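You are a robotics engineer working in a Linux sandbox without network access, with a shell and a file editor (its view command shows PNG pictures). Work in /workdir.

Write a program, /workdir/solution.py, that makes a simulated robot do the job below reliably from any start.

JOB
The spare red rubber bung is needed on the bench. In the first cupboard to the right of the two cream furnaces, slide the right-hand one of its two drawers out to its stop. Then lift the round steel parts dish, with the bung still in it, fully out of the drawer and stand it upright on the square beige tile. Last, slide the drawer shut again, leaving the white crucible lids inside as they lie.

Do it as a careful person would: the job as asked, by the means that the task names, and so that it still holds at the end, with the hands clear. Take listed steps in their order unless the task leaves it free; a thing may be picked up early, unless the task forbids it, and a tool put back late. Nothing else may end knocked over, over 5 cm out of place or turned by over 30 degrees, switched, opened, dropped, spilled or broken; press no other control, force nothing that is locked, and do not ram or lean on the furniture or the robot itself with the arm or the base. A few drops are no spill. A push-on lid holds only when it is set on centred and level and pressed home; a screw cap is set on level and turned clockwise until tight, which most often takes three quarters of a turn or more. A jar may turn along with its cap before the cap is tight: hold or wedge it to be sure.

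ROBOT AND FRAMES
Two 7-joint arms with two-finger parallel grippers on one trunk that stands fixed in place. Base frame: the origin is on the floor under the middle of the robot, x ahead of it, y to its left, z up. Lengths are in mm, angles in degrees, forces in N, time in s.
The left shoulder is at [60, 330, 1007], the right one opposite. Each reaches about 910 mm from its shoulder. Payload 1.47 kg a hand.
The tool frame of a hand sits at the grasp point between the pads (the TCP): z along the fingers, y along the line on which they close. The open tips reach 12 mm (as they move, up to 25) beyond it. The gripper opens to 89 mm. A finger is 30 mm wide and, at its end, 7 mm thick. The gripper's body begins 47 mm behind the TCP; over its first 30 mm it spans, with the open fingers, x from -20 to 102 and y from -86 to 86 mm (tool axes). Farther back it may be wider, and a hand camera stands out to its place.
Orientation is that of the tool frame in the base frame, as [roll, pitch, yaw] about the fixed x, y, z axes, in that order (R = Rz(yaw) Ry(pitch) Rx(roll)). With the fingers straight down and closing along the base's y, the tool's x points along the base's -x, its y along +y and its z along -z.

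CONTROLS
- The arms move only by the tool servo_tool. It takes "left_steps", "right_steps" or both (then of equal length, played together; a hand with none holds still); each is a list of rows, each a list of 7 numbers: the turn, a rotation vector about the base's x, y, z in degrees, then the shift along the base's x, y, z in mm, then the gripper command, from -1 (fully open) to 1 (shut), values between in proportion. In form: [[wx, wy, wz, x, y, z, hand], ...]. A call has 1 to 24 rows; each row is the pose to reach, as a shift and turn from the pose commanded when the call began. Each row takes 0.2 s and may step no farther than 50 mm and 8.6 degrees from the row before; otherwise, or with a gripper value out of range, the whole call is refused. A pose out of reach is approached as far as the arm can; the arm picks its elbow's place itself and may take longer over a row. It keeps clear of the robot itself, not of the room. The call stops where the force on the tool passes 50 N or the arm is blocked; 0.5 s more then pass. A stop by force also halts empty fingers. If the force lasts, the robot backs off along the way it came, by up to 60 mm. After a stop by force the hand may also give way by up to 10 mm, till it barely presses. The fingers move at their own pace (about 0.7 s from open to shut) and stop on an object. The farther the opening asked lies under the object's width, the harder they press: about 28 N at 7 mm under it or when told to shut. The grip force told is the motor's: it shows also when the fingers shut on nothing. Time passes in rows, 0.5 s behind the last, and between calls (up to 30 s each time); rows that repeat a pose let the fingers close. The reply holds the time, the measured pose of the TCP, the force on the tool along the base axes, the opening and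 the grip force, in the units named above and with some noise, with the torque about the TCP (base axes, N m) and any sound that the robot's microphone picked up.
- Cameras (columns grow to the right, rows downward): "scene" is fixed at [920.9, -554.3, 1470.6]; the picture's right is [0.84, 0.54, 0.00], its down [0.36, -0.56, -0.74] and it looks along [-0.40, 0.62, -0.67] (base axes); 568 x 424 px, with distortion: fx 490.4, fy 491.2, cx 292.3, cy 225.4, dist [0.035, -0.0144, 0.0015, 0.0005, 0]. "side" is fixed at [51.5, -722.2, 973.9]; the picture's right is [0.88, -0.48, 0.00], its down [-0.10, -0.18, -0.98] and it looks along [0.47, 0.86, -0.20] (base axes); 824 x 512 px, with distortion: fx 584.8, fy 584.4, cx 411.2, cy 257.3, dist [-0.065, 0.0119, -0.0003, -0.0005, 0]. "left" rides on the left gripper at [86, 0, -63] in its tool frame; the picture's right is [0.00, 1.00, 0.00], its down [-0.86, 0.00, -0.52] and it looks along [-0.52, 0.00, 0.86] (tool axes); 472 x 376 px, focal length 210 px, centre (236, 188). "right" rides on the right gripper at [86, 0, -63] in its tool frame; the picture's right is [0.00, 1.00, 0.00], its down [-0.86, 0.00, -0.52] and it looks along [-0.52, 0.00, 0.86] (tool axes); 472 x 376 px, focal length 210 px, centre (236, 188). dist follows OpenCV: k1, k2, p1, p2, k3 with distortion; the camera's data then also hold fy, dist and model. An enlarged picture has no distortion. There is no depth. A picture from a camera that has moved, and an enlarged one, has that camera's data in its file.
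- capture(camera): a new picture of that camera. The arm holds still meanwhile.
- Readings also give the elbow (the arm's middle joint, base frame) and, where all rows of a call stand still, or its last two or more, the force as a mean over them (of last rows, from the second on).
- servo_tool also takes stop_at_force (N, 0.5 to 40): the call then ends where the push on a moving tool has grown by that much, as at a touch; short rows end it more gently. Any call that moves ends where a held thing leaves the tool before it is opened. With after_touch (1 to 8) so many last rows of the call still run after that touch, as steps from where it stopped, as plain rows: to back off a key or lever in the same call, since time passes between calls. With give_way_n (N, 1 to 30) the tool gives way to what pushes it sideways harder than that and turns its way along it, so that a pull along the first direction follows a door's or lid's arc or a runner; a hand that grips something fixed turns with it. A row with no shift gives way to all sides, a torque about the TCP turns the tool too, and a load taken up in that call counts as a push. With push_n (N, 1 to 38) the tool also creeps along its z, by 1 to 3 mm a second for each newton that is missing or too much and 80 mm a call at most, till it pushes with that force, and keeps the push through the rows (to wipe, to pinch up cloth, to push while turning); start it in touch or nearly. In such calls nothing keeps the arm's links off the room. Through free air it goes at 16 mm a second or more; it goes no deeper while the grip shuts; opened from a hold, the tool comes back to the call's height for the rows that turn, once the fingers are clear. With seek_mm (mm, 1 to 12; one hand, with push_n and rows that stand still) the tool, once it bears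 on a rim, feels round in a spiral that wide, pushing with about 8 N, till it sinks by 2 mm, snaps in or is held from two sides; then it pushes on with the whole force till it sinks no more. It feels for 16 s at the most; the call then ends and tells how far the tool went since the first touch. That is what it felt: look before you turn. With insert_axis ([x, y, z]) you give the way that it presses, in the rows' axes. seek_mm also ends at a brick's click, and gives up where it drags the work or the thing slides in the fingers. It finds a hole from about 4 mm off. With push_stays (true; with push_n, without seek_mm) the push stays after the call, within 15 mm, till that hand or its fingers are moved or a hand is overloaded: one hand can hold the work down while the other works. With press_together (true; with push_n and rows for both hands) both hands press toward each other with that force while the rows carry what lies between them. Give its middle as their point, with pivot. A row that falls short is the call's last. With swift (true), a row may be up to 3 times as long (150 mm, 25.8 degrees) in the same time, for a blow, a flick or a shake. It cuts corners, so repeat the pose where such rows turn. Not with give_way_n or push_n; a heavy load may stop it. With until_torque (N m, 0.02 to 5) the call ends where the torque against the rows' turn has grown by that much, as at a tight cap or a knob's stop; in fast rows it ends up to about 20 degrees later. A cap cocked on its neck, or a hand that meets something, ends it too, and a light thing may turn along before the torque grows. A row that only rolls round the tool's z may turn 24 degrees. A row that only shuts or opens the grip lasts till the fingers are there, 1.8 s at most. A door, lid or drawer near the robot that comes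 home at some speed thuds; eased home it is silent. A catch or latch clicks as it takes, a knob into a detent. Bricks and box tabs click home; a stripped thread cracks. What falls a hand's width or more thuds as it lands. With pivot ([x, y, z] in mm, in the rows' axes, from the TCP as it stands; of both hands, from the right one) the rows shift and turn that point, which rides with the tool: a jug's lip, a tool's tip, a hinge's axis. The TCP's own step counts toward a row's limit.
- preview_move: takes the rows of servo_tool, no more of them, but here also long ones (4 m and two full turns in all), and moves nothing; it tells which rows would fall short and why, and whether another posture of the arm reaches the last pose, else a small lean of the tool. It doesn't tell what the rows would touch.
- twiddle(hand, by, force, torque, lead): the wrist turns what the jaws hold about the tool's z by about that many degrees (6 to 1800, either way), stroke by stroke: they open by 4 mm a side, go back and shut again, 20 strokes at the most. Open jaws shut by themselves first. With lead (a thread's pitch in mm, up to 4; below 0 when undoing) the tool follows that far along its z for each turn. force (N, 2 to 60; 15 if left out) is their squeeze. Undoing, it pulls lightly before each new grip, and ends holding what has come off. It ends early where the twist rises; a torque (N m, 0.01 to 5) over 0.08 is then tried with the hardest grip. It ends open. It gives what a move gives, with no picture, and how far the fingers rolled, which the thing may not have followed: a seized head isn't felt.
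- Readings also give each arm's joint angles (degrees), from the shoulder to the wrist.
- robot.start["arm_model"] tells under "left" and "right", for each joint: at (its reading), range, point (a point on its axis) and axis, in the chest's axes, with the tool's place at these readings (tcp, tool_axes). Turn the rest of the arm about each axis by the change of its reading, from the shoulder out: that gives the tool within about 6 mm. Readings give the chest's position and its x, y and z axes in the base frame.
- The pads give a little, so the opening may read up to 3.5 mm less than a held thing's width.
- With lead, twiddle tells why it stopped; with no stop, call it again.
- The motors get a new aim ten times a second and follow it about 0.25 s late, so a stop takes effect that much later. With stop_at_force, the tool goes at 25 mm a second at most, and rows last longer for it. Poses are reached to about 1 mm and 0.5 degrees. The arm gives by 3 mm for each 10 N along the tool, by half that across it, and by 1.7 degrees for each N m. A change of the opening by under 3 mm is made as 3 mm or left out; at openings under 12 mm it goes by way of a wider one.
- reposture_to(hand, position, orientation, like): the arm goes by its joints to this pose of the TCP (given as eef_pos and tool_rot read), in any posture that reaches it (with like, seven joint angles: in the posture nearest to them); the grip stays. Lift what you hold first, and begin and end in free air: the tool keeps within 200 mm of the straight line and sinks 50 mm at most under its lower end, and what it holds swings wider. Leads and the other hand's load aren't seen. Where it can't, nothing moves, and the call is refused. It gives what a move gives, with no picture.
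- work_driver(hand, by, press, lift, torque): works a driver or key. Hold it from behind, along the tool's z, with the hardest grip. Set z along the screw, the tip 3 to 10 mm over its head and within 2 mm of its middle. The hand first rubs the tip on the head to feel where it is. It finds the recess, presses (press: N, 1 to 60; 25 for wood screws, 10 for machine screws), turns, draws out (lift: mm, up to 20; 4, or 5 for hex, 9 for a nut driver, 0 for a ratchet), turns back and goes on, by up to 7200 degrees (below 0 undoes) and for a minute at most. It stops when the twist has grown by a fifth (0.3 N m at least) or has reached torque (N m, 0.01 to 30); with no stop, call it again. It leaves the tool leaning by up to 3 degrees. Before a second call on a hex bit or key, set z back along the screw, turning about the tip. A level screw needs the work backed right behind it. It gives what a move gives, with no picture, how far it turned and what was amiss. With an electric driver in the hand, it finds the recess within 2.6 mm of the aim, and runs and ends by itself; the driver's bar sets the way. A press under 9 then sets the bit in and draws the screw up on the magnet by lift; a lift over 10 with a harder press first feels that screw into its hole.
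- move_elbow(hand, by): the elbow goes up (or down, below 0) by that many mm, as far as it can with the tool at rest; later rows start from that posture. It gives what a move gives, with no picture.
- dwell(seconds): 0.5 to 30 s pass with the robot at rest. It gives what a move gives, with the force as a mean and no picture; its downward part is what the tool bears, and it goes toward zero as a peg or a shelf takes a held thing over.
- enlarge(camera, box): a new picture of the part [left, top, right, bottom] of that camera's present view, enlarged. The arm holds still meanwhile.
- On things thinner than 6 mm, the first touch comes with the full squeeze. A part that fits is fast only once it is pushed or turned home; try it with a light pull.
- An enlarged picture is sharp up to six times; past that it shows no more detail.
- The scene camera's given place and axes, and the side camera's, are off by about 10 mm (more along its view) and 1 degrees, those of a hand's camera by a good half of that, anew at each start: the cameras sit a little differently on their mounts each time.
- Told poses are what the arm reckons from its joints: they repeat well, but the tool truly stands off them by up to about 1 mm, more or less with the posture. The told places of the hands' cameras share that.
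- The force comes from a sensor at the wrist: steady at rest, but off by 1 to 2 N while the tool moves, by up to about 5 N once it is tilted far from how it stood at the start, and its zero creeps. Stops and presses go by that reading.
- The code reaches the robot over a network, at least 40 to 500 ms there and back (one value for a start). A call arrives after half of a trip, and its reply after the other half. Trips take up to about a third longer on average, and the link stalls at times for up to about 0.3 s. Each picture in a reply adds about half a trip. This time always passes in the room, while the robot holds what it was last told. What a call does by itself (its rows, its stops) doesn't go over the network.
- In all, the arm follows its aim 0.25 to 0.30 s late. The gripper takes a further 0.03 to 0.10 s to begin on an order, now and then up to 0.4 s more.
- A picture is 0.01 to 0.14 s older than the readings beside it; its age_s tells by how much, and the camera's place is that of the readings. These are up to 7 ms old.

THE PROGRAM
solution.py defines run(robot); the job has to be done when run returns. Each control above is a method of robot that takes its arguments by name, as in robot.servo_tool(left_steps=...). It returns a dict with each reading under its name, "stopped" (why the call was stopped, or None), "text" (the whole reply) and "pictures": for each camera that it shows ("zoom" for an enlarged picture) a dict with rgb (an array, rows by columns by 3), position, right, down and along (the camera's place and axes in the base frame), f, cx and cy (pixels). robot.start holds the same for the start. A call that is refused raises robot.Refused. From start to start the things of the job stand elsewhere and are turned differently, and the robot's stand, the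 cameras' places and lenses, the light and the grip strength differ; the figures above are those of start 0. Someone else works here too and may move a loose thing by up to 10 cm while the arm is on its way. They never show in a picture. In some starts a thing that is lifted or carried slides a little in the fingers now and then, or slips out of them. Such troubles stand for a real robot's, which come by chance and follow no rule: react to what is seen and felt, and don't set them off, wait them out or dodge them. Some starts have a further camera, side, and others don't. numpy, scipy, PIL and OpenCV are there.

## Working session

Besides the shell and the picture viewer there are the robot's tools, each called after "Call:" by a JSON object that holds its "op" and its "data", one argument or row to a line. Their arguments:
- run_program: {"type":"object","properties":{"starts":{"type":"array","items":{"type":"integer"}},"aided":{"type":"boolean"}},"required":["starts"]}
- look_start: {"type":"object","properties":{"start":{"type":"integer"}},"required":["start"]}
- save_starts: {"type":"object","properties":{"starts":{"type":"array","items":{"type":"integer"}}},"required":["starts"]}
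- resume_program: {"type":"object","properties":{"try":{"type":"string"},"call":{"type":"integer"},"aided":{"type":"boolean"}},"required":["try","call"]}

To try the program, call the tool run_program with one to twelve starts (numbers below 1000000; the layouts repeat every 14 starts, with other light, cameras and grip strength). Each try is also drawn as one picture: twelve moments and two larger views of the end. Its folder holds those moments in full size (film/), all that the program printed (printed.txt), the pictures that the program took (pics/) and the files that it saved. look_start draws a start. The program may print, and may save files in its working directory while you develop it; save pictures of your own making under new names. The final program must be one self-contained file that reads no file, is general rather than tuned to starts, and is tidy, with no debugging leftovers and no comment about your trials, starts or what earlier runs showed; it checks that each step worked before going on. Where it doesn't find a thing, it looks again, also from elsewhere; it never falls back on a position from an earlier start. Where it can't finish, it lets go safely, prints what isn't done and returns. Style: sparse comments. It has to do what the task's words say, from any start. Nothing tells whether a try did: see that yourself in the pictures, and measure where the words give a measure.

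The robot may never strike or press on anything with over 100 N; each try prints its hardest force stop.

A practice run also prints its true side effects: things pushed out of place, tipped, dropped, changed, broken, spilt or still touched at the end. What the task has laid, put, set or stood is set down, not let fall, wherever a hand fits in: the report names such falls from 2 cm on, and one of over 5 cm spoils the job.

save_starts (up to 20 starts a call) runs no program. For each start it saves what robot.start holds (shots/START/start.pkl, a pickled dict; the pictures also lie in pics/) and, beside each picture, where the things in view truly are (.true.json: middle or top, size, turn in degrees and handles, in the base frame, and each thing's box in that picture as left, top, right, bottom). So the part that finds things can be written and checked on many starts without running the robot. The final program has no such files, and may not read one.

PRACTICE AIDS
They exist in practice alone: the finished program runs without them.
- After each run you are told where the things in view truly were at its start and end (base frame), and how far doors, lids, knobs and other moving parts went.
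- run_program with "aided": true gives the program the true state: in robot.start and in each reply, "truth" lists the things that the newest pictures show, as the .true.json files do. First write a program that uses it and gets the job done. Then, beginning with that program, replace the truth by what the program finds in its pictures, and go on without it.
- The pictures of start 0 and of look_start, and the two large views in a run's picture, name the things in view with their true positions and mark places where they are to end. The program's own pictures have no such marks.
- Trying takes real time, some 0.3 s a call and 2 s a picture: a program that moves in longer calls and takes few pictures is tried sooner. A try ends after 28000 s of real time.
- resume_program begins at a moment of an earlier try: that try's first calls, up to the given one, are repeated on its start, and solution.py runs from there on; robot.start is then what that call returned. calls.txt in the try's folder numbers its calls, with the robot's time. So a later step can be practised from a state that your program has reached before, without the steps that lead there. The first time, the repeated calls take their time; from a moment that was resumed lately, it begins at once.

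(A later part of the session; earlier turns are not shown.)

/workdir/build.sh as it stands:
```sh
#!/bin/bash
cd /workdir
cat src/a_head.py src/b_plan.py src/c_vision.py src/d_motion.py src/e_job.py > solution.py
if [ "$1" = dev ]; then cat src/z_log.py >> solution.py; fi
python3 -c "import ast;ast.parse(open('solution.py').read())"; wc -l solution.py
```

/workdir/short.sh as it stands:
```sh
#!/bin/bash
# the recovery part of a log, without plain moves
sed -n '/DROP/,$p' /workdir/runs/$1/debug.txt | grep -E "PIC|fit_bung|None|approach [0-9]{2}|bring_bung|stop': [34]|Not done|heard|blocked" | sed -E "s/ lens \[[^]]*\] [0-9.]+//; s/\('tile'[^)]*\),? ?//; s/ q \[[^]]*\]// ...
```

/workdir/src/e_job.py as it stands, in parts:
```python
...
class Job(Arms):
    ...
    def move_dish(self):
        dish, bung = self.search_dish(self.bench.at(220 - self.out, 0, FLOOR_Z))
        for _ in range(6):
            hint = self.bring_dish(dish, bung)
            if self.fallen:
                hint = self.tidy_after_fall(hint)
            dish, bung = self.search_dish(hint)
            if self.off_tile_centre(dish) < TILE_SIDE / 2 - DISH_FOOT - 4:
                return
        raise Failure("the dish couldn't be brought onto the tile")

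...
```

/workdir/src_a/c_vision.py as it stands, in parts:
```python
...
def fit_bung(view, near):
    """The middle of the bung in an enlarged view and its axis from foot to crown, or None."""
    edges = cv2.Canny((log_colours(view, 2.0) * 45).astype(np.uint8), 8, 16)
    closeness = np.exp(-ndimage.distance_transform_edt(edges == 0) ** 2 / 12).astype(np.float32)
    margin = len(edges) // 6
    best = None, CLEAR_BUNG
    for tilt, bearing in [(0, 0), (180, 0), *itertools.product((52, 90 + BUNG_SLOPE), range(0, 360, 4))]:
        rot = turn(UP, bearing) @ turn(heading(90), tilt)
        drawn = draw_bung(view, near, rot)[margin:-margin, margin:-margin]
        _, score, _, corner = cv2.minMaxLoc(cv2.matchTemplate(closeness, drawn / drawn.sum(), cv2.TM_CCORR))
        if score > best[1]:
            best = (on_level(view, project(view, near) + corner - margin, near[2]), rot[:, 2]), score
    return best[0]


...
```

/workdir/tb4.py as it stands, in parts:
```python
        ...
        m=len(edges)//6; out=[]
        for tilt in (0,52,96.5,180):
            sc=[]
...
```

Call:
{"op": "run_program", "data": {
  "starts": [8,6,7,11,3,12,14,16],
  "aided": true
}}

```text
start 8: the program ran to its end; ended at 308 s after 169 calls; force stops 0; side effects: none; picture: runs/023_start8/film.png
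truly, at the start (base frame, mm): right furnace right drawer middle [785.0, 169.0, 576.0], slid to 0.0 (shut 0.0, open 360.0); cooling tile middle [875.0, 286.0, 794.0], turned -101.0 degrees; right furnace latch middle [236.0, 545.0, 1066.0], turned to -0.0 degrees (shut 0.0, open 120.0)
truly, at the end (base frame, mm): right furnace right drawer middle [785.0, 169.0, 576.0], slid to -0.0 (shut 0.0, open 360.0); steel weighing dish middle [879.0, 290.0, 817.0], turned 116.0 degrees; cooling tile middle [875.0, 286.0, 794.0], turned -101.0 degrees; right furnace latch middle [236.0, 545.0, 1066.0], turned to -0.0 degrees (shut 0.0, open 120.0); spare thermocouple middle [616.0, 622.0, 792.0], turned 35.0 degrees; right furnace door middle [133.0, 710.0, 1073.0], turned to 0.0 degrees (shut 0.0, open 110.0)
truly, parts that move: right furnace right drawer slides from 0 (shut) to 360 (open) mm: 0 at the start, 0 to 360 on the way, -0 at the end; right furnace latch turns from 0 (shut) to 120 (open) degrees: -0 at the start, -0 to -0 on the way, -0 at the end; right furnace cupboard right door turns from 0 (shut) to 105 (open) degrees: 0 at the start, 0 to 0 on the way, 0 at the end; right furnace left drawer slides from 0 (shut) to 360 (open) mm: 0 at the start, 0 to 0 on the way, 0 at the end; right furnace door turns from 0 (shut) to 110 (open) degrees: 0 at the start, 0 to 0 on the way, 0 at the end
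The dish stands on the tile with the bung in it, and the drawer is shut.

start 6: the program ran to its end; ended at 190 s after 91 calls; force stops 0; side effects: none; picture: runs/023_start6/film.png
truly, at the start (base frame, mm): right furnace right drawer middle [629.0, -608.0, 576.0], slid to 0.0 (shut 0.0, open 360.0); cooling tile middle [685.0, -544.0, 794.0], turned -63.0 degrees
truly, at the end (base frame, mm): right furnace right drawer middle [629.0, -608.0, 576.0], slid to 0.0 (shut 0.0, open 360.0); steel weighing dish middle [684.0, -549.0, 817.0], turned 156.0 degrees; cooling tile middle [685.0, -544.0, 794.0], turned -63.0 degrees
truly, parts that move: right furnace right drawer slides from 0 (shut) to 360 (open) mm: 0 at the start, 0 to 360 on the way, 0 at the end; right furnace latch turns from 0 (shut) to 120 (open) degrees: -0 at the start, -0 to -0 on the way, -0 at the end; right furnace cupboard right door turns from 0 (shut) to 105 (open) degrees: 0 at the start, 0 to 0 on the way, 0 at the end; right furnace left drawer slides from 0 (shut) to 360 (open) mm: 0 at the start, 0 to 0 on the way, 0 at the end
The dish stands on the tile with the bung in it, and the drawer is shut.

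start 7: the program ran to its end; ended at 353 s after 175 calls; force stops 0; side effects: none; picture: runs/023_start7/film.png
truly, at the start (base frame, mm): right furnace right drawer middle [785.0, 169.0, 576.0], slid to 0.0 (shut 0.0, open 360.0); cooling tile middle [885.0, 369.0, 794.0], turned 72.0 degrees; right furnace latch middle [236.0, 545.0, 1066.0], turned to -0.0 degrees (shut 0.0, open 120.0)
truly, at the end (base frame, mm): right furnace right drawer middle [785.0, 169.0, 576.0], slid to 0.0 (shut 0.0, open 360.0); steel weighing dish middle [887.0, 369.0, 817.0], turned 145.0 degrees; cooling tile middle [885.0, 369.0, 794.0], turned 72.0 degrees; right furnace latch middle [236.0, 545.0, 1066.0], turned to -0.0 degrees (shut 0.0, open 120.0); spare thermocouple middle [616.0, 622.0, 792.0], turned 35.0 degrees; right furnace door middle [133.0, 710.0, 1073.0], turned to 0.0 degrees (shut 0.0, open 110.0); right furnace controller power switch middle [296.0, 670.0, 1367.0], turned to 24.0 degrees (shut 0.0, open 24.0)
truly, parts that move: right furnace right drawer slides from 0 (shut) to 360 (open) mm: 0 at the start, 0 to 360 on the way, 0 at the end; right furnace latch turns from 0 (shut) to 120 (open) degrees: -0 at the start, -0 to -0 on the way, -0 at the end; right furnace cupboard right door turns from 0 (shut) to 105 (open) degrees: 0 at the start, 0 to 0 on the way, 0 at the end; right furnace left drawer slides from 0 (shut) to 360 (open) mm: 0 at the start, 0 to 0 on the way, 0 at the end; right furnace door turns from 0 (shut) to 110 (open) degrees: 0 at the start, 0 to 0 on the way, 0 at the end; right furnace controller power switch turns from 0 (shut) to 24 (open) degrees: 24 at the start, 24 to 24 on the way, 24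 at the end
The dish stands on the tile with the bung in it, and the drawer is shut.

start 11: the program ran to its end; ended at 327 s after 162 calls; force stops 0; side effects: none; picture: runs/023_start11/film.png
truly, at the start (base frame, mm): right furnace right drawer middle [825.0, 14.0, 576.0], slid to 0.0 (shut 0.0, open 360.0); cooling tile middle [890.0, 148.0, 794.0], turned -25.0 degrees
truly, at the end (base frame, mm): right furnace right drawer middle [825.0, 14.0, 576.0], slid to 0.0 (shut 0.0, open 360.0); steel weighing dish middle [893.0, 152.0, 817.0], turned 10.0 degrees; cooling tile middle [890.0, 148.0, 794.0], turned -25.0 degrees
truly, parts that move: right furnace right drawer slides from 0 (shut) to 360 (open) mm: 0 at the start, 0 to 360 on the way, 0 at the end; right furnace cupboard right door turns from 0 (shut) to 105 (open) degrees: 0 at the start, 0 to 0 on the way, 0 at the end; right furnace left drawer slides from 0 (shut) to 360 (open) mm: 0 at the start, 0 to 0 on the way, 0 at the end; right furnace latch turns from 0 (shut) to 120 (open) degrees: -0 at the start, -0 to -0 on the way, -0 at the end
The dish stands on the tile with the bung in it, and the drawer is shut.

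start 3: the program ran to its end; ended at 224 s after 92 calls; force stops 0; side effects: none; picture: runs/023_start3/film.png
truly, at the start (base frame, mm): right furnace right drawer middle [609.0, 629.0, 576.0], slid to 0.0 (shut 0.0, open 360.0); cooling tile middle [614.0, 768.0, 794.0], turned -111.0 degrees
truly, at the end (base frame, mm): right furnace right drawer middle [609.0, 629.0, 576.0], slid to -0.0 (shut 0.0, open 360.0); steel weighing dish middle [614.0, 769.0, 817.0], turned 155.0 degrees; cooling tile middle [614.0, 768.0, 794.0], turned -111.0 degrees; right furnace latch middle [59.0, 1004.0, 1066.0], turned to -0.0 degrees (shut 0.0, open 120.0)
truly, parts that move: right furnace right drawer slides from 0 (shut) to 360 (open) mm: 0 at the start, 0 to 360 on the way, -0 at the end; right furnace cupboard right door turns from 0 (shut) to 105 (open) degrees: 0 at the start, 0 to 0 on the way, 0 at the end; right furnace left drawer slides from 0 (shut) to 360 (open) mm: 0 at the start, 0 to 0 on the way, 0 at the end; right furnace latch turns from 0 (shut) to 120 (open) degrees: -0 at the start, -0 to -0 on the way, -0 at the end
The dish stands on the tile with the bung in it, and the drawer is shut.

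start 12: the program ran to its end; ended at 195 s after 90 calls; force stops 0; side effects: none; picture: runs/023_start12/film.png
truly, at the start (base frame, mm): right furnace right drawer middle [775.0, 64.0, 576.0], slid to 0.0 (shut 0.0, open 360.0); cooling tile middle [739.0, 183.0, 794.0], turned -67.0 degrees; right furnace latch middle [652.0, 719.0, 1066.0], turned to -0.0 degrees (shut 0.0, open 120.0)
truly, at the end (base frame, mm): right furnace right drawer middle [775.0, 64.0, 576.0], slid to -0.0 (shut 0.0, open 360.0); steel weighing dish middle [740.0, 185.0, 817.0], turned 117.0 degrees; cooling tile middle [739.0, 183.0, 794.0], turned -67.0 degrees
truly, parts that move: right furnace right drawer slides from 0 (shut) to 360 (open) mm: 0 at the start, 0 to 360 on the way, -0 at the end; right furnace latch turns from 0 (shut) to 120 (open) degrees: -0 at the start, -0 to -0 on the way, -0 at the end; right furnace cupboard right door turns from 0 (shut) to 105 (open) degrees: 0 at the start, 0 to 0 on the way, 0 at the end; right furnace left drawer slides from 0 (shut) to 360 (open) mm: 0 at the start, 0 to 0 on the way, 0 at the end
The dish stands on the tile with the bung in it, and the drawer is shut.

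start 14: the program ran to its end; ended at 335 s after 163 calls; force stops 0; side effects: none; picture: runs/023_start14/film.png
truly, at the start (base frame, mm): right furnace right drawer middle [785.0, 169.0, 576.0], slid to 0.0 (shut 0.0, open 360.0); cooling tile middle [810.0, 414.0, 794.0], turned 13.0 degrees; right furnace latch middle [236.0, 545.0, 1066.0], turned to -0.0 degrees (shut 0.0, open 120.0)
truly, at the end (base frame, mm): right furnace right drawer middle [785.0, 169.0, 576.0], slid to 0.0 (shut 0.0, open 360.0); steel weighing dish middle [815.0, 415.0, 817.0], turned 179.0 degrees; cooling tile middle [810.0, 414.0, 794.0], turned 13.0 degrees; right furnace latch middle [236.0, 545.0, 1066.0], turned to -0.0 degrees (shut 0.0, open 120.0); spare thermocouple middle [616.0, 622.0, 792.0], turned 35.0 degrees; right furnace door middle [133.0, 710.0, 1073.0], turned to 0.0 degrees (shut 0.0, open 110.0)
truly, parts that move: right furnace right drawer slides from 0 (shut) to 360 (open) mm: 0 at the start, 0 to 360 on the way, 0 at the end; right furnace latch turns from 0 (shut) to 120 (open) degrees: -0 at the start, -0 to -0 on the way, -0 at the end; right furnace cupboard right door turns from 0 (shut) to 105 (open) degrees: 0 at the start, 0 to 0 on the way, 0 at the end; right furnace left drawer slides from 0 (shut) to 360 (open) mm: 0 at the start, 0 to 0 on the way, 0 at the end; right furnace door turns from 0 (shut) to 110 (open) degrees: 0 at the start, 0 to 0 on the way, 0 at the end
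The dish stands on the tile with the bung in it, and the drawer is shut.

start 16: the program ran to its end; ended at 190 s after 91 calls; force stops 0; side effects: none; picture: runs/023_start16/film.png
truly, at the start (base frame, mm): right furnace right drawer middle [785.0, 169.0, 576.0], slid to 0.0 (shut 0.0, open 360.0); cooling tile middle [866.0, 369.0, 794.0], turned 114.0 degrees; right furnace latch middle [236.0, 545.0, 1066.0], turned to -0.0 degrees (shut 0.0, open 120.0)
truly, at the end (base frame, mm): right furnace right drawer middle [785.0, 169.0, 576.0], slid to 0.0 (shut 0.0, open 360.0); steel weighing dish middle [865.0, 370.0, 817.0], turned 80.0 degrees; cooling tile middle [866.0, 369.0, 794.0], turned 114.0 degrees; right furnace latch middle [236.0, 545.0, 1066.0], turned to -0.0 degrees (shut 0.0, open 120.0); spare thermocouple middle [616.0, 622.0, 792.0], turned 35.0 degrees; right furnace door middle [133.0, 710.0, 1073.0], turned to 0.0 degrees (shut 0.0, open 110.0)
truly, parts that move: right furnace right drawer slides from 0 (shut) to 360 (open) mm: 0 at the start, 0 to 360 on the way, 0 at the end; right furnace latch turns from 0 (shut) to 120 (open) degrees: -0 at the start, -0 to -0 on the way, -0 at the end; right furnace cupboard right door turns from 0 (shut) to 105 (open) degrees: 0 at the start, 0 to 0 on the way, 0 at the end; right furnace left drawer slides from 0 (shut) to 360 (open) mm: 0 at the start, 0 to 0 on the way, 0 at the end; right furnace door turns from 0 (shut) to 110 (open) degrees: 0 at the start, 0 to 0 on the way, 0 at the end
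The dish stands on the tile with the bung in it, and the drawer is shut.
```

```bash
cd /workdir; for d in runs/023_start*; do echo "$(basename $d): $(grep 'SEE fit_bung' $d/debug.txt | sed -E 's/.*\[([^]]*)\]\)$/\1/' | awk '{printf "%s ", ($NF>0.9?"stand":($NF<-0.9?"upside":($NF>0.4?"lean":"lie")))}') thuds $(grep -c heard $d/debug.txt) left $(grep -c 'held thing' $d/debug.txt) toppled-truth $(grep PIC $d/debug.txt | grep -m1 search_bung | grep -o "bung'.*")"; done; pgrep -f fake.py | head -2; grep -E "BAD| of |CH" f.txt
```

```text
023_start11: lie lie lie stand stand  thuds 1 left 0 toppled-truth bung'] lens [ 1.45 -2.15 11.56] 0.78 [('dish', [484.0, -80.0, 554.0], 0), ('tile', [890.0, 148.0, 794.0], 0), ('bung', [501.0, -79.0, 559.0], 60)]
023_start12: stand  thuds 1 left 0 toppled-truth bung'] lens [-6.81  0.7   6.77] 0.70 [('dish', [363.0, 6.0, 554.0], 0), ('tile', [739.0, 183.0, 794.0], 0), ('bung', [375.0, 10.0, 554.0], 0)]
023_start14: stand lie lie lie stand stand  thuds 1 left 0 toppled-truth bung'] lens [-7.05  8.   13.71] 0.81 [('dish', [568.0, -152.0, 554.0], 0), ('tile', [810.0, 414.0, 794.0], 0), ('bung', [563.0, -137.0, 556.0], 83)]
023_start16: stand  thuds 1 left 0 toppled-truth bung'] lens [ 4.59  2.3  -4.2 ] 0.78 [('dish', [610.0, -103.0, 554.0], 0), ('tile', [866.0, 369.0, 794.0], 0), ('bung', [617.0, -93.0, 554.0], 0)]
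023_start3: stand  thuds 1 left 0 toppled-truth bung'] lens [-4.95  4.85 10.7 ] 0.64 [('dish', [423.0, 322.0, 554.0], 0), ('tile', [614.0, 768.0, 794.0], 0), ('bung', [424.0, 319.0, 554.0], 0)]
023_start6: stand  thuds 1 left 0 toppled-truth bung'] lens [-7.56  1.3   3.35] 0.69 [('dish', [319.0, -368.0, 554.0], 0), ('tile', [685.0, -544.0, 794.0], 0), ('bung', [321.0, -381.0, 554.0], 0)]
023_start7: lie stand stand lie lie lie stand stand  thuds 1 left 0 toppled-truth bung'] lens [-1.3   0.7  10.33] 0.75 [('dish', [614.0, -136.0, 554.0], 0), ('tile', [885.0, 369.0, 794.0], 0), ('bung', [627.0, -129.0, 559.0], 68)]
023_start8: lie lie lie stand stand stand  thuds 0 left 1 toppled-truth bung'] lens [ 1.3   3.15 -0.14] 0.81 [('dish', [625.0, -134.0, 554.0], 0), ('tile', [875.0, 286.0, 794.0], 0), ('bung', [639.0, -130.0, 553.0], 96)]
2 BAD 0 (-632,-64) 5 (121,24) (158,-75) 100.0 (96,152,(-9,4)) {off: 0, msg: \nNot done: standing the bung up again after its fall., events: [slip, CH, CH], gap: 30, reach: 734, calls: 88}
10 BAD 0 (-582,-64) 12 (357,0) (147,-90) 100.0 (96,344,(-5,-12)) {off: 566, msg:  (neither arm has a clear way)., events: [CH], gap: 32, reach: 918, calls: 26}
20 BAD 0 (-682,-64) 13 (142,74) (111,-127) 100.0 (180,161,(12,9)) {off: 0, msg: \nNot done: standing the bung up again after its fall., events: [slip, CH, CH], gap: 16, reach: 788, calls: 92}
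21 BAD 0 (-632,-64) 5 (321,-12) (156,-60) 100.0 (52,243,(-1,1)) {off: 510, msg:  (neither arm has a clear way)., events: [CH], gap: 32, reach: 935, calls: 27}
39 BAD 0 (-682,-64) 13 (146,31) (152,-67) 100.0 (96,239,(2,3)) {off: 0, msg: \nNot done: standing the bung up again after its fall., events: [slip, CH, CH], gap: 30, reach: 803, calls: 91}
41 BAD 0 (-632,-14) 11 (143,135) (173,-82) 640.0 (96,223,(-9,-1)) {off: 0, msg: \nNot done: standing the bung up again after its fall., events: [slip, CH, CH], gap: 24, reach: 737, calls: 93}
66 BAD 0 (-682,-64) 13 (127,94) (144,-65) 100.0 (180,327,(5,4)) {off: 0, msg: \nNot done: standing the bung up again after its fall., events: [slip, CH, CH], gap: 30, reach: 769, calls: 91}
63 of 70
```

View /workdir/runs/023_start7/film.png

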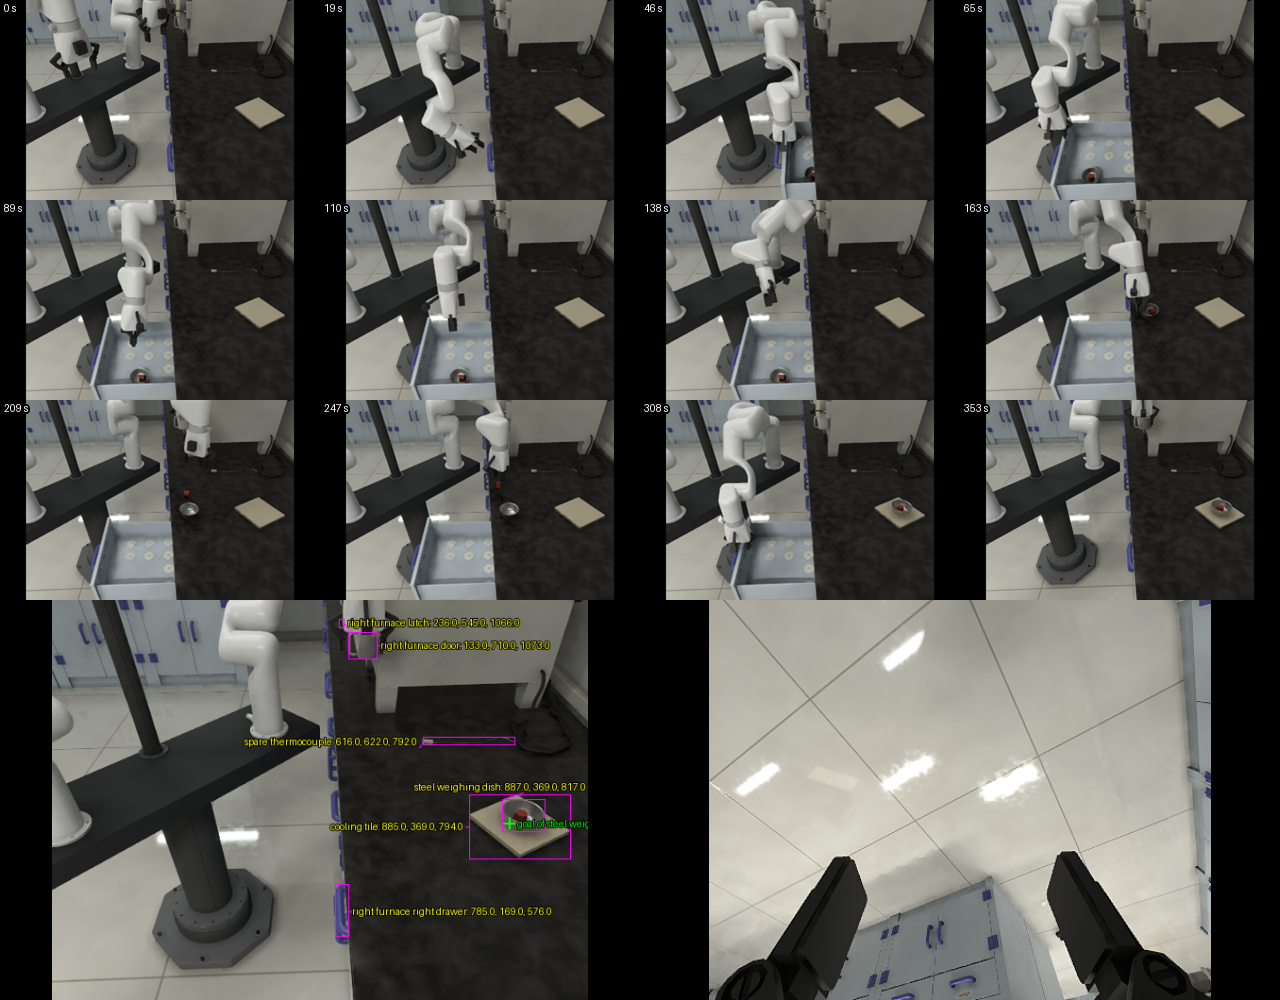

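```bash
cd /workdir && cp -r src src_v4 && for s in 7 14 8; do echo == $s; ./short.sh 023_start$s | sed -E 's/ tidy_after_fall//; s/ bring_bung//;s/ bring_dish move_dish//' | grep -E "search_bung|fit_bung|left the|TOUCH" | head -24; done; grep -B3 -A3 "held thing" runs/023_start8/debug.txt | cut -c1-150; ./build.sh dev
```

```text
== 7
 PIC 6 search_bung dish 614 -136 554 0 bung 627 -129 559 68
 SEE fit_bung 624.05 -130.7 554. 0.61 -0.78 -0.11
 PIC 9 search_bung dish 614 -136 554 0 bung 627 -129 559 68
 SEE fit_bung None
 PIC 10 search_bung dish 614 -136 554 0 bung 627 -129 559 68
 SEE fit_bung None
 PIC 11 search_bung dish 614 -136 554 0 bung 627 -129 559 68
 SEE fit_bung 627.67 -132.44 554. 0.88 0.47 -0.11
 162.1 l 24 {stop: 3} 626 130 828.7 F 0.2 0.1 0.6 w 6.5 27.7 TOUCH 
 PIC 14 search_bung dish 661 148 805 0 bung 669 161 804 96
 SEE fit_bung 670.32 162.28 805. 0.44 0.89 -0.11
 181.6 l 12 {stop: 4} 662.9 151.4 828.6 F 0.3 0.3 -0.7 w 40.5 0.1 TOUCH 
 194.4 l 12 {stop: 4} 569.4 258 826.8 F 0.2 0.4 0.3 w 25.6 28.2 TOUCH 
 PIC 16 search_bung dish 660 150 805 0 bung 562 255 800 96
 SEE fit_bung 562.82 254.22 801. -0.93 -0.34 -0.11
 218.1 l 12 {stop: 4} 549 249.4 816.4 F 0.4 -0.9 2.1 w 41.2 0.1 TOUCH 
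 231.8 l 12 {stop: 4} 478.4 278.9 823.4 F 0.2 -0.9 1.2 w 25.3 27.8 TOUCH 
 PIC 17 search_bung bung 480 286 801 0
 SEE fit_bung 480.14 286.4 801. 0. 0. 1.
 PIC 19 search_bung dish 660 150 805 0 bung 658 147 805 0
 SEE fit_bung 657.76 147.32 805. 0. 0. 1.
 292 l 24 {stop: 3} 883.4 407.4 842.2 F 0.8 -0.9 2.4 w 7.6 27.9 TOUCH 
== 14
 PIC 6 search_bung dish 568 -152 554 0 bung 563 -137 556 83
 SEE fit_bung None
 PIC 7 search_bung dish 568 -152 554 0 bung 563 -137 556 83
 SEE fit_bung 566.3 -138.14 554. 0.31 -0.94 -0.11
 137.1 l 24 {stop: 3} 629.8 122.3 828.7 F 0.1 0.4 -1.4 w 7.9 28.1 TOUCH 
 PIC 10 search_bung dish 659 149 805 0 bung 648 159 804 96
 SEE fit_bung 649.29 160.02 805. -0.71 0.69 -0.11
 PIC 12 search_bung dish 659 150 805 0 bung 552 253 800 96
 SEE fit_bung 554.56 252.66 801. -0.66 -0.74 -0.11
 209.5 l 12 {stop: 4} 531.1 244.8 821 F -0.3 1.2 -0.7 w 25.7 27.7 TOUCH 
 PIC 13 search_bung dish 659 150 805 0 bung 531 238 801 0
 SEE fit_bung 529.67 239.05 801. 0. 0. 1.
 PIC 15 search_bung dish 659 150 805 0 bung 658 146 805 0
 SEE fit_bung 655.92 145.27 805. 0. 0. 1.
 273 l 24 {stop: 3} 799 451 842.4 F 0.8 0.5 -0.2 w 8.9 27.9 TOUCH 
== 8
 PIC 6 search_bung dish 625 -134 554 0 bung 639 -130 553 96
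 SEE fit_bung 642.15 -130.1 554. 0.99 -0.07 -0.11
 118.7 l 24 {stop: 3} 625.3 160.5 827.9 F 0.1 -0.3 0.5 w 7.5 28.1 TOUCH 
 PIC 9 search_bung dish 663 149 805 0 bung 672 153 804 96
 SEE fit_bung 672.33 152.07 805. 0.97 0.21 -0.11
 PIC 11 search_bung dish 664 148 805 0 bung 554 258 800 96
 SEE fit_bung 555.21 258.29 801. -0.44 -0.89 -0.11
 179.5 l 12 {stop: 4} 540.1 247.2 821.1 F 0.3 -0.1 0 w 25.5 27.8 TOUCH 
 PIC 12 search_bung dish 664 148 805 0 bung 537 241 801 0
 SEE fit_bung 538.11 241.06 801. 0. 0. 1.
 PIC 13 search_bung dish 664 148 805 0 bung 571 214 801 0
 SEE fit_bung 572.09 214.83 801. 0. 0. 1.
 PIC 15 search_bung dish 664 148 805 0 bung 664 146 805 0
 SEE fit_bung 665.23 146.28 805. 0. 0. 1.
 251.1 l 24 {stop: 3} 877.5 328.8 839.8 F -0.1 -0.1 0.9 w 9.1 27.8 TOUCH 
  196.8 l 12 {'stop': 4} [538.7, 241.8, 820.2] F [0.0, 0.3, -0.1] w 41.1 0.0 q [-10  16  21 124  -9  41 -73]   
  198.2 l 1  [538.8, 241.7, 820.3] F [0.3, 0.3, 0.3] w 26.0 28.4 q [-10  16  21 124  -9  41 -73]   
  199.5 l 3  [537.3, 241.1, 891.0] F [0.1, 0.0, 0.0] w 26.0 27.6 q [-11   9  22 120  -4  52 -77]   
  200.8 l 6  [612.1, 184.1, 888.8] F [0.4, 0.2, 0.3] w 0.0 17.1 q [ -4  25  22  98 -11  59 -68] the held thing left the tool;   
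  201.9 l 1  [612.3, 184.0, 888.9] F [-0.1, 0.2, 0.1] w 8.1 0.1 q [ -4  25  22  98 -11  59 -68]   
  203.5 l 5  [611.8, 184.4, 939.5] F [0.1, 0.1, -0.2] w 8.1 0.0 q [ -4  22  22  94  -9  66 -69]   
  PLAN left view_from 216 -> 106 0
1267 solution.py
```

Call:
{"op": "run_program", "data": {
  "starts": [944445]
}}

```text
start 944445: the program ran to its end; ended at 174 s after 91 calls; force stops 0; side effects: none; picture: runs/024_start944445/film.png
truly, at the start (base frame, mm): right furnace right drawer middle [825.0, 64.0, 576.0], slid to 0.0 (shut 0.0, open 360.0); cooling tile middle [743.0, 56.0, 794.0], turned 162.0 degrees
truly, at the end (base frame, mm): right furnace right drawer middle [825.0, 64.0, 576.0], slid to 0.0 (shut 0.0, open 360.0); steel weighing dish middle [742.0, 55.0, 817.0], turned 75.0 degrees; cooling tile middle [743.0, 56.0, 794.0], turned 162.0 degrees
truly, parts that move: right furnace right drawer slides from 0 (shut) to 360 (open) mm: 0 at the start, 0 to 360 on the way, 0 at the end; right furnace cupboard right door turns from 0 (shut) to 105 (open) degrees: 0 at the start, 0 to 0 on the way, 0 at the end; right furnace left drawer slides from 0 (shut) to 360 (open) mm: 0 at the start, 0 to 0 on the way, 0 at the end
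The dish stands on the tile with the bung in it, and the drawer is shut.
```

```bash
cd /workdir && grep -nE "held thing|heard|fit_bung|PIC" runs/024_start944445/debug.txt | cut -c1-170; sed -i 's/itertools.product((52, 90 + BUNG_SLOPE), range(0, 360, 4))/itertools.product((52, 72, 90 + BUNG_SLOPE), range(0, 360, 4))/' src/c_vision.py; cat src/a_head.py src/b_plan.py src/c_vision.py src/d_motion.py src/e_job.py > cur.py; sed -i 's/for tilt in (0,52,96.5,180)/for tilt in (0,52,72,96.5,180)/' tb4.py; timeout 500 python3 tb4.py 023 | sed 's/023_//'
```

```text
5:  PIC 0 ['view_from', 'views_of_bench', '<genexpr>'] lens [0.82 2.45 1.6 ] 0.69 
9:  PIC 1 ['view_from', 'views_of_bench', 'survey'] lens [0.82 2.45 1.6 ] 0.69 
19:  PIC 2 ['views_of_handle', 'first_found', 'locate_handle'] lens [0.82 2.45 1.6 ] 0.69 
44:  PIC 3 ['view_from', 'views_down_on', 'search_dish'] lens [0.82 2.45 1.6 ] 0.69 
53:  PIC 4 ['take_dish', 'bring_dish', 'move_dish'] lens [0.82 2.45 1.6 ] 0.69 
59:  79.2 l 10  [472.3, 7.6, 714.6] F [0.0, 0.0, -0.2] w 0.0 23.0 q [ 63  40 -30 113  53  42 -34] the held thing left the tool;   
66:  PIC 5 ['view_from', 'views_down_on', 'search_dish'] lens [0.82 2.45 1.6 ] 0.69 
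71:  PIC 6 ['view_from', 'views_down_on', 'search_bung'] lens [0.82 2.45 1.6 ] 0.69 
73:    SEE fit_bung ([460.84 -15.31 554.  ], [0. 0. 1.])
76:  PIC 7 ['view_from', 'views_down_on', 'search_dish'] lens [0.82 2.45 1.6 ] 0.69 
85:  PIC 8 ['take_dish', 'bring_dish', 'move_dish'] lens [0.82 2.45 1.6 ] 0.69 
93:  PIC 9 ['aim_at_tile', 'bring_dish', 'move_dish'] lens [0.82 2.45 1.6 ] 0.69 
103:  PIC 10 ['view_from', 'views_down_on', 'search_dish'] lens [0.82 2.45 1.6 ] 0.69 
121:  PIC 11 ['views_of_handle', 'first_found', 'locate_handle'] lens [0.82 2.45 1.6 ] 0.69 
132:  PIC 12 ['views_of_handle', 'first_found', 'locate_handle'] lens [0.82 2.45 1.6 ] 0.69 
start11 6 tilt 60 [0.47 0.67 0.73 0.73 0.5 ] -> 72 err 1.2
start11 9 tilt 96 [0.51 0.64 0.69 0.83 0.61] -> 96 err 3.2
start11 11 tilt 96 [0.33 0.51 0.64 0.86 0.38] -> 96 err 2.1
start11 12 tilt 0 [0.88 0.58 0.52 0.61 0.4 ] -> 0 err 2.0
start11 14 tilt 0 [0.95 0.62 0.58 0.59 0.48] -> 0 err 2.3
start12 6 tilt 0 [0.88 0.58 0.61 0.63 0.6 ] -> 0 err 3.2
start14 6 tilt 83 [0.47 0.62 0.67 0.69 0.53] -> None None
start14 7 tilt 83 [0.5  0.66 0.72 0.73 0.58] -> 96 err 3.5
start14 10 tilt 96 [0.54 0.59 0.74 0.9  0.59] -> 96 err 1.6
start14 12 tilt 96 [0.46 0.55 0.55 0.93 0.47] -> 96 err 2.6
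start14 13 tilt 0 [0.91 0.54 0.48 0.57 0.38] -> 0 err 1.7
start14 15 tilt 0 [0.94 0.58 0.52 0.55 0.43] -> 0 err 2.2
start16 6 tilt 0 [0.92 0.5  0.49 0.53 0.5 ] -> 0 err 0.9
start3 6 tilt 0 [0.91 0.56 0.57 0.55 0.58] -> 0 err 3.4
start6 6 tilt 0 [0.83 0.6  0.62 0.73 0.67] -> 0 err 1.8
start7 6 tilt 68 [0.51 0.63 0.86 0.74 0.57] -> 72 err 0.5
start7 9 tilt 68 [0.41 0.57 0.92 0.7  0.53] -> 72 err 3.4
start7 10 tilt 68 [0.43 0.62 0.85 0.67 0.52] -> 72 err 1.4
start7 11 tilt 68 [0.46 0.66 0.84 0.74 0.59] -> 72 err 3.3
start7 14 tilt 96 [0.57 0.58 0.56 0.89 0.42] -> 96 err 1.8
start7 16 tilt 96 [0.43 0.56 0.58 0.88 0.48] -> 96 err 1.1
start7 17 tilt 0 [0.93 0.52 0.46 0.55 0.39] -> 0 err 0.4
start7 19 tilt 0 [0.94 0.57 0.52 0.55 0.42] -> 0 err 0.4
start8 6 tilt 96 [0.53 0.74 0.74 0.83 0.7 ] -> 96 err 3.2
start8 9 tilt 96 [0.47 0.61 0.56 0.88 0.41] -> 96 err 1.0
start8 11 tilt 96 [0.38 0.51 0.55 0.89 0.46] -> 96 err 1.2
start8 12 tilt 0 [0.91 0.53 0.53 0.6  0.38] -> 0 err 1.1
start8 13 tilt 0 [0.93 0.45 0.54 0.66 0.38] -> 0 err 1.4
start8 15 tilt 0 [0.92 0.57 0.54 0.57 0.42] -> 0 err 1.3
1.0969517230987549
```

```bash
cd /workdir && ./build.sh && awk 'length>110{print FILENAME": "FNR": "length}' solution.py; python3 -m pyflakes solution.py 2>&1 | head; sed -n '/^def fit_bung/,/^def fit_rim/p' solution.py; sed -n '/# -- the dish/,$p' solution.py
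```

```text
1213 solution.py
python3.13: No module named pyflakes
def fit_bung(view, near):
    """The middle of the bung in an enlarged view and its axis from foot to crown, or None."""
    edges = cv2.Canny((log_colours(view, 2.0) * 45).astype(np.uint8), 8, 16)
    closeness = np.exp(-ndimage.distance_transform_edt(edges == 0) ** 2 / 12).astype(np.float32)
    margin = len(edges) // 6
    best = None, CLEAR_BUNG
    for tilt, bearing in [(0, 0), (180, 0), *itertools.product((52, 72, 90 + BUNG_SLOPE), range(0, 360, 4))]:
        rot = turn(UP, bearing) @ turn(heading(90), tilt)
        drawn = draw_bung(view, near, rot)[margin:-margin, margin:-margin]
        _, score, _, corner = cv2.minMaxLoc(cv2.matchTemplate(closeness, drawn / drawn.sum(), cv2.TM_CCORR))
        if score > best[1]:
            best = (on_level(view, project(view, near) + corner - margin, near[2]), rot[:, 2]), score
    return best[0]


def fit_rim(view, near, reach):
    # -- the dish

    def off_tile_centre(self, point):
        return np.abs(self.tile.local(point)[:2]).max()

    def surface(self, point):
        if self.off_tile_centre(point) < TILE_SIDE / 2:
            return TILE_Z
        return BENCH_Z if self.bench.local(point)[0] > EDGE_N else FLOOR_Z

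    def see_tile(self, view):
        tile = find_tile(view, self.bench, self.tile.origin, 160, HALF_HIDDEN_TILE)
        self.tile = tile or self.tile
        return tile

    def searching_views(self, hint):
        """Pictures from above: of the hint first, then of the drawer and the bench."""
        in_drawer = [self.bench.at(n - self.out, t, FLOOR_Z) for n, t in ((220, 0), (150, -90), (150, 90))]
        on_bench = [self.tile.origin, self.bench.at(120, 0, 0)]
        return self.views_down_on(level(p, self.surface(p)) for p in [hint, hint] + in_drawer + on_bench)

    def search_dish(self, hint, reach=IN_DISH):
        """The feet of the dish and of the bung within reach of it."""
        for view in self.searching_views(hint):
            tile = self.see_tile(view) if view["position"][2] > TILE_Z + 130 else None
            found = find_dish(view, self.surface, reach)
            if found and (tile or found[0][2] == FLOOR_Z or apart(found[0], self.tile.origin) > 250):
                return found
        raise Failure("the dish wasn't found upright with the bung in it")

    def free_spots(self, n):
        """(cost, point) along the bench, clear of the tile and best within easy reach."""
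        for t in range(-300, 376, 75):
            spot = self.bench.at(n, t, BENCH_Z)
            if apart(spot, self.tile.origin) > TILE_SIDE:
                yield max(0, apart(spot, self.chains[self.hand].shoulder) - 650) * 2, spot

    def set_downs(self, pinch, on_bench):
        """Ways to stand the dish on the tile or on the bench: (cost, [pose above, pose down])."""
        shoulder, tile = self.chains[self.hand].shoulder, self.tile.origin
        if on_bench:
            places = [(200 + cost, spot, 0) for cost, spot in self.free_spots(90)]
        else:
            places = [(0, tile, swing) for swing in (0, 30, -30, 60, -60)]
            places += [(1.2 * d, tile + d * unit(level(shoulder - tile, 0)), 0) for d in (12, 24)]
        for cost, foot, swing in places:
            spin = azimuth(shoulder - foot) - azimuth(pinch.offset - 247 * pinch.rot[:, 2]) + swing
            yield cost, [pinch.pose(level(foot, z), spin) for z in (CARRY_Z, self.surface(foot))]

    def dish_routes(self, dish, bung, on_bench):
        picks = []
        for lean, side, bearing in itertools.product((0, 25, -25, 45, -45), (1, -1), range(0, 360, 20)):
            pinch = Pinch(bearing, lean, side)
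            if lean and pinch.rot[2, 0] < 0:  # the camera would hang low
                continue
            cost = 4 * max(0, (bung - dish) @ heading(bearing) - 2)
            cost += 15 * sum(heading(bearing) @ heading(b) > 0.8 for b in self.failed_bearings)
            hover = pinch.pose(dish, backed=True)
            for way in self.transits(self.hand, hover, (max(860, hover[0][2] + 30),)):
                picks.append(Route(way + [hover, pinch.pose(dish), pinch.pose(level(dish, CARRY_Z))],
                                   cost, pinch.opening, pinch))
        picks = self.ranked(self.hand, picks)
        distance = apart(self.tile.origin, self.chains[self.hand].shoulder)
        for lean in (0, 25, 45):
            stretch = 0 if on_bench else max(0, distance - 720 - 1.7 * lean)
            for pick in [p for p in picks if abs(p.hold.lean) == lean][:16]:
                for cost, poses in self.set_downs(pick.hold, on_bench):
                    cost += pick.cost + (lean + stretch) / 5
                    yield Route(pick.poses + poses, cost, pick.opening, pick.hold)

    def loaded(self):
        """Whether something is between the shut fingers; if it has gone, the fall is noted."""
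        held = self.width(self.hand) > 2
        self.fallen |= self.carrying and not held
        self.carrying = held
        return held

    def take_dish(self, dish, pinch):
        hand = self.hand
        dish = fit_rim(self.picture(hand), dish, 10)
        if dish is not None:
            self.follow(hand, [pinch.pose(dish, backed=True)])
            self.move(hand, pinch.pose(dish), 4, stop_at_force=4)
            astride = np.linalg.norm(self.pose(hand)[0] - pinch.pose(dish)[0]) < 6
            if astride and self.set_opening(hand, 0) < 14 and self.loaded():
                return True
        self.failed_bearings.append(pinch.bearing)
        self.release(pinch)
        return False

    def carry(self, pose, pace=30):
        """Moves with a load; False if it has left the fingers."""
        arrived = self.move(self.hand, pose, pace)
        if self.loaded() and not arrived:
            raise Failure("the arm was held up with its load")
        return self.carrying

    def aim_at_tile(self, pinch):
        """Brings the dish over the tile as it lies now; gives the tool's height for setting down."""
        hand = self.hand
        for _ in range(5):
            position, rot = self.pose(hand)
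            if not self.see_tile(self.picture(hand)):
                homeward = unit(level(self.chains[hand].shoulder - position, 0))
                if not self.carry((position + 25 * UP + 45 * homeward, rot)):
                    return None
                continue
            routes = [Route(poses, cost + np.linalg.norm(poses[0][0] - position) / 3, pinch.opening)
                      for on_bench in (False, True) for cost, poses in self.set_downs(pinch, on_bench)]
            over, down = first_found(self.ranked(hand, routes), "a way to the tile").poses
            if not self.carry(over):
                return None
            if apart(over[0], position) < 110:
                return down[0][2]
        raise Failure("the tile wasn't found again")

    def lower(self, z):
        """Lowers the dish till it bears, which is expected with the tool at height z."""
        for force in (3, 5, 8):
            drop = self.pose(self.hand)[0][2] - z
            touched = not self.shift(self.hand, -(drop + 14) * UP, 2, stop_at_force=force)
            if touched and self.pose(self.hand)[0][2] < z + 5:
                break
        return touched

    def release(self, pinch):
        backing = self.pose(self.hand)[1] @ pinch.rot.T @ pinch.backing
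        self.set_opening(self.hand, pinch.opening)
        self.carrying = False
        self.shift(self.hand, backing, 8)
        self.shift(self.hand, 40 * UP, 20)

    def bring_dish(self, dish, bung, on_bench=False):
        """One go at standing the dish on the tile or the bench; gives where to look for it afterwards."""
        route = self.approach(lambda: self.dish_routes(dish, bung, on_bench), self.out)
        hand, pinch = self.hand, route.hold
        if not self.take_dish(dish, pinch):
            return dish
        position, rot = self.pose(hand)
        lifted = level(position, route.poses[4][0][2]), rot
        z = None
        if self.carry((position + 20 * UP, rot), 7) and self.carry(lifted) and self.carry(route.poses[5]):
            z = route.poses[6][0][2] if on_bench else self.aim_at_tile(pinch)
        if z is not None and not self.lower(z) and self.loaded():
            raise Failure("nothing was felt under the dish")
        position, rot = self.pose(hand)
        self.release(pinch)
        return position - rot @ pinch.rot.T @ pinch.offset

    def move_dish(self):
        dish, bung = self.search_dish(self.bench.at(220 - self.out, 0, FLOOR_Z))
        for _ in range(6):
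            hint = self.bring_dish(dish, bung)
            if self.fallen:
                hint = self.tidy_after_fall(hint)
            dish, bung = self.search_dish(hint)
            if self.off_tile_centre(dish) < TILE_SIDE / 2 - DISH_FOOT - 4:
                return
        raise Failure("the dish couldn't be brought onto the tile")

    # -- the bung, after a fall

    def search_bung(self, hint, dish):
        """The middle of the bung, its axis, and the foot of the dish."""
        for view in self.searching_views(hint):
            rim = fit_rim(view, dish, 50)
            dish = dish if rim is None else rim
            for foot in find_bung(view, self.surface):
                near = foot + (BUNG_HEIGHT / 2 + DISH_FLOOR * (apart(foot, dish) < IN_DISH)) * UP
                zoom = self.enlarged(self.hand, view, near, 45)
                found = zoom and fit_bung(zoom, near)
                if found:
                    return *found, dish
        raise Failure("the bung wasn't found")

    def bung_picks(self, tips, bearing, tilt):
        """Ways to lift the bung with the fingers closing across a bearing."""
        for lean, leaning in leanings(12, 24):
            rot = leaning @ gaze(bearing, tilt)
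            grip = tips - fingertip(BUNG_OPENING) * rot[:, 2] - 3 * UP
            poses = [(p, rot) for p in (grip + 45 * UP, grip, level(grip, BUNG_CARRY_Z))]
            for way in self.transits(self.hand, poses[0], (BUNG_CARRY_Z,)):
                yield Route(way + poses, lean ** 2 / 10, BUNG_OPENING)

    def bung_set_downs(self, axis, tippings, dish):
        """(cost, turn, place): a standing bung goes into the dish, a fallen one onto the bench."""
        spins = [turn(UP, a) for a in range(0, 360, 45)]
        if tilt_of(axis) < STANDING:
            for spin, (lean, leaning) in itertools.product(spins, leanings(12, 24)):
                yield lean, leaning @ spin, dish + DISH_FLOOR * UP
            return
        for spin, (n, tipping) in itertools.product(spins, tippings):
            crown = spin @ tipping @ axis  # if it doesn't stand yet, it is best left toward the edge
            cost = 0 if tilt_of(crown) < STANDING else 50 + tilt_of(crown) + 25 * crown @ self.bench.n
            for stretch, spot in self.free_spots(n):
                if apart(spot, dish) > 3 * DISH_RADIUS:
                    yield cost + stretch, spin @ tipping, spot

    def bung_routes(self, bung, axis, dish):
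        """Ways to move the bung. It is tipped upright at the bench's edge, which the hand can overhang."""
        in_dish = apart(bung, dish) < IN_DISH
        tips, bearing, grips = bung, azimuth(axis), [(0, 0), (180, 0), (0, -40), (180, 35)]
        if in_dish:  # the fingers fit in only near the middle
            tips, bearing, grips = level((bung + 3 * dish) / 4, bung[2]), azimuth(bung - dish), grips[:2]
        elif abs(axis[2]) > 0.5 or bung[2] < BENCH_Z:
            grips[2:] = (90, 0), (270, 0)
        for spin, tilt in grips:
            for pick in self.ranked(self.hand, list(self.bung_picks(tips, bearing + spin, tilt)))[:3]:
                grip, rot = pick.poses[3]
                tippings = [(90, np.eye(3))] + [(60, turn(rot[:, 1], a)) for a in (75, -75) if not in_dish]
                for cost, turned, place in self.bung_set_downs(axis, tippings, dish):
                    down = place + BUNG_HEIGHT / 2 * UP + turned @ (grip - bung)
                    poses = [(p, turned @ rot) for p in (level(down, BUNG_CARRY_Z), down)]
                    yield Route(pick.poses + poses, pick.cost + cost, BUNG_OPENING)

    def reach_down(self, pose, dish):
        """Goes down to a pose, in the dish as it shows from here; True if it got there."""
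        position, rot = pose
        rim = fit_rim(self.picture(self.hand), dish, 20) if apart(position, dish) < IN_DISH else None
        if rim is not None:
            position = position + rim - dish
        self.follow(self.hand, [(position + 35 * UP, rot)])
        self.move(self.hand, (position, rot), 3, stop_at_force=4)
        return np.linalg.norm(self.pose(self.hand)[0] - position) < 8

    def bring_bung(self, bung, axis, dish):
        """One go at moving the bung; gives where to look for it afterwards."""
        route = self.approach(lambda: self.bung_routes(bung, axis, dish), self.out)
        hand, (grip, lifted, over, down) = self.hand, route.poses[3:]
        gripped = self.reach_down(grip, dish) and self.set_opening(hand, 0) > BUNG_CROWN
        if gripped and all(map(self.carry, (lifted, over, (down[0] + 45 * UP, down[1])))):
            self.reach_down(down, dish)
        position, rot = self.pose(hand)
        self.set_opening(hand, min(BUNG_OPENING, self.width(hand) + 8))  # wider, they would catch the dish
        self.carrying = False
        self.shift(hand, 50 * UP, 10)
        return position + fingertip(0) * rot[:, 2]

    def tidy_after_fall(self, hint):
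        """Stands the bung in the dish again; gives the dish's foot."""
        dish, bung = self.search_dish(hint, 150)
        self.toppled, at_hand = True, False
        with contextlib.suppress(Failure):
            for _ in range(10):
                bung, axis, dish = self.search_bung(bung, dish)
                in_dish = apart(bung, dish) < IN_DISH
                if in_dish and tilt_of(axis) < STANDING:
                    self.toppled = False
                    break
                if in_dish and not at_hand:  # there is more room on the bench
                    dish, bung = self.search_dish(self.bring_dish(dish, bung, on_bench=True), 150)
                    at_hand = dish[2] == BENCH_Z
                else:
                    bung = self.bring_bung(bung, axis, dish)
        self.let_go_safely()
        self.fallen = False
        return dish

    def let_go_safely(self):
        """Sets down what is held, opens a shut hand and draws it back."""
        hand = self.hand
        if self.carrying:
            position = self.pose(hand)[0]
            self.shift(hand, -(position[2] - self.surface(position) - 15) * UP, 4, stop_at_force=4)
        if self.opening[hand] == 0:
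            self.set_opening(hand, self.width(hand) + 16)
            self.shift(hand, 60 * (UP if self.carrying else -self.pose(hand)[1][:, 2]), 10, stop_at_force=10)
        self.carrying = False


def run(robot):
    job = Job(robot)
    steps = [("finding the drawer and the tile", job.survey),
             ("opening the drawer", job.open_drawer),
             ("standing the dish on the tile", job.move_dish),
             ("shutting the drawer", job.shut_drawer),
             ("drawing the hand back", job.withdraw)]
    for k, (_, step) in enumerate(steps):
        try:
            step()
        except (Failure, robot.Refused) as trouble:
            print(f"Not done: {', '.join(name for name, _ in steps[k:])} ({trouble}).")
            with contextlib.suppress(robot.Refused):
                job.let_go_safely()
            return
    print("The dish stands on the tile with the bung in it, and the drawer is shut.")
    if job.toppled:
        print("Not done: standing the bung up again after its fall.")
```

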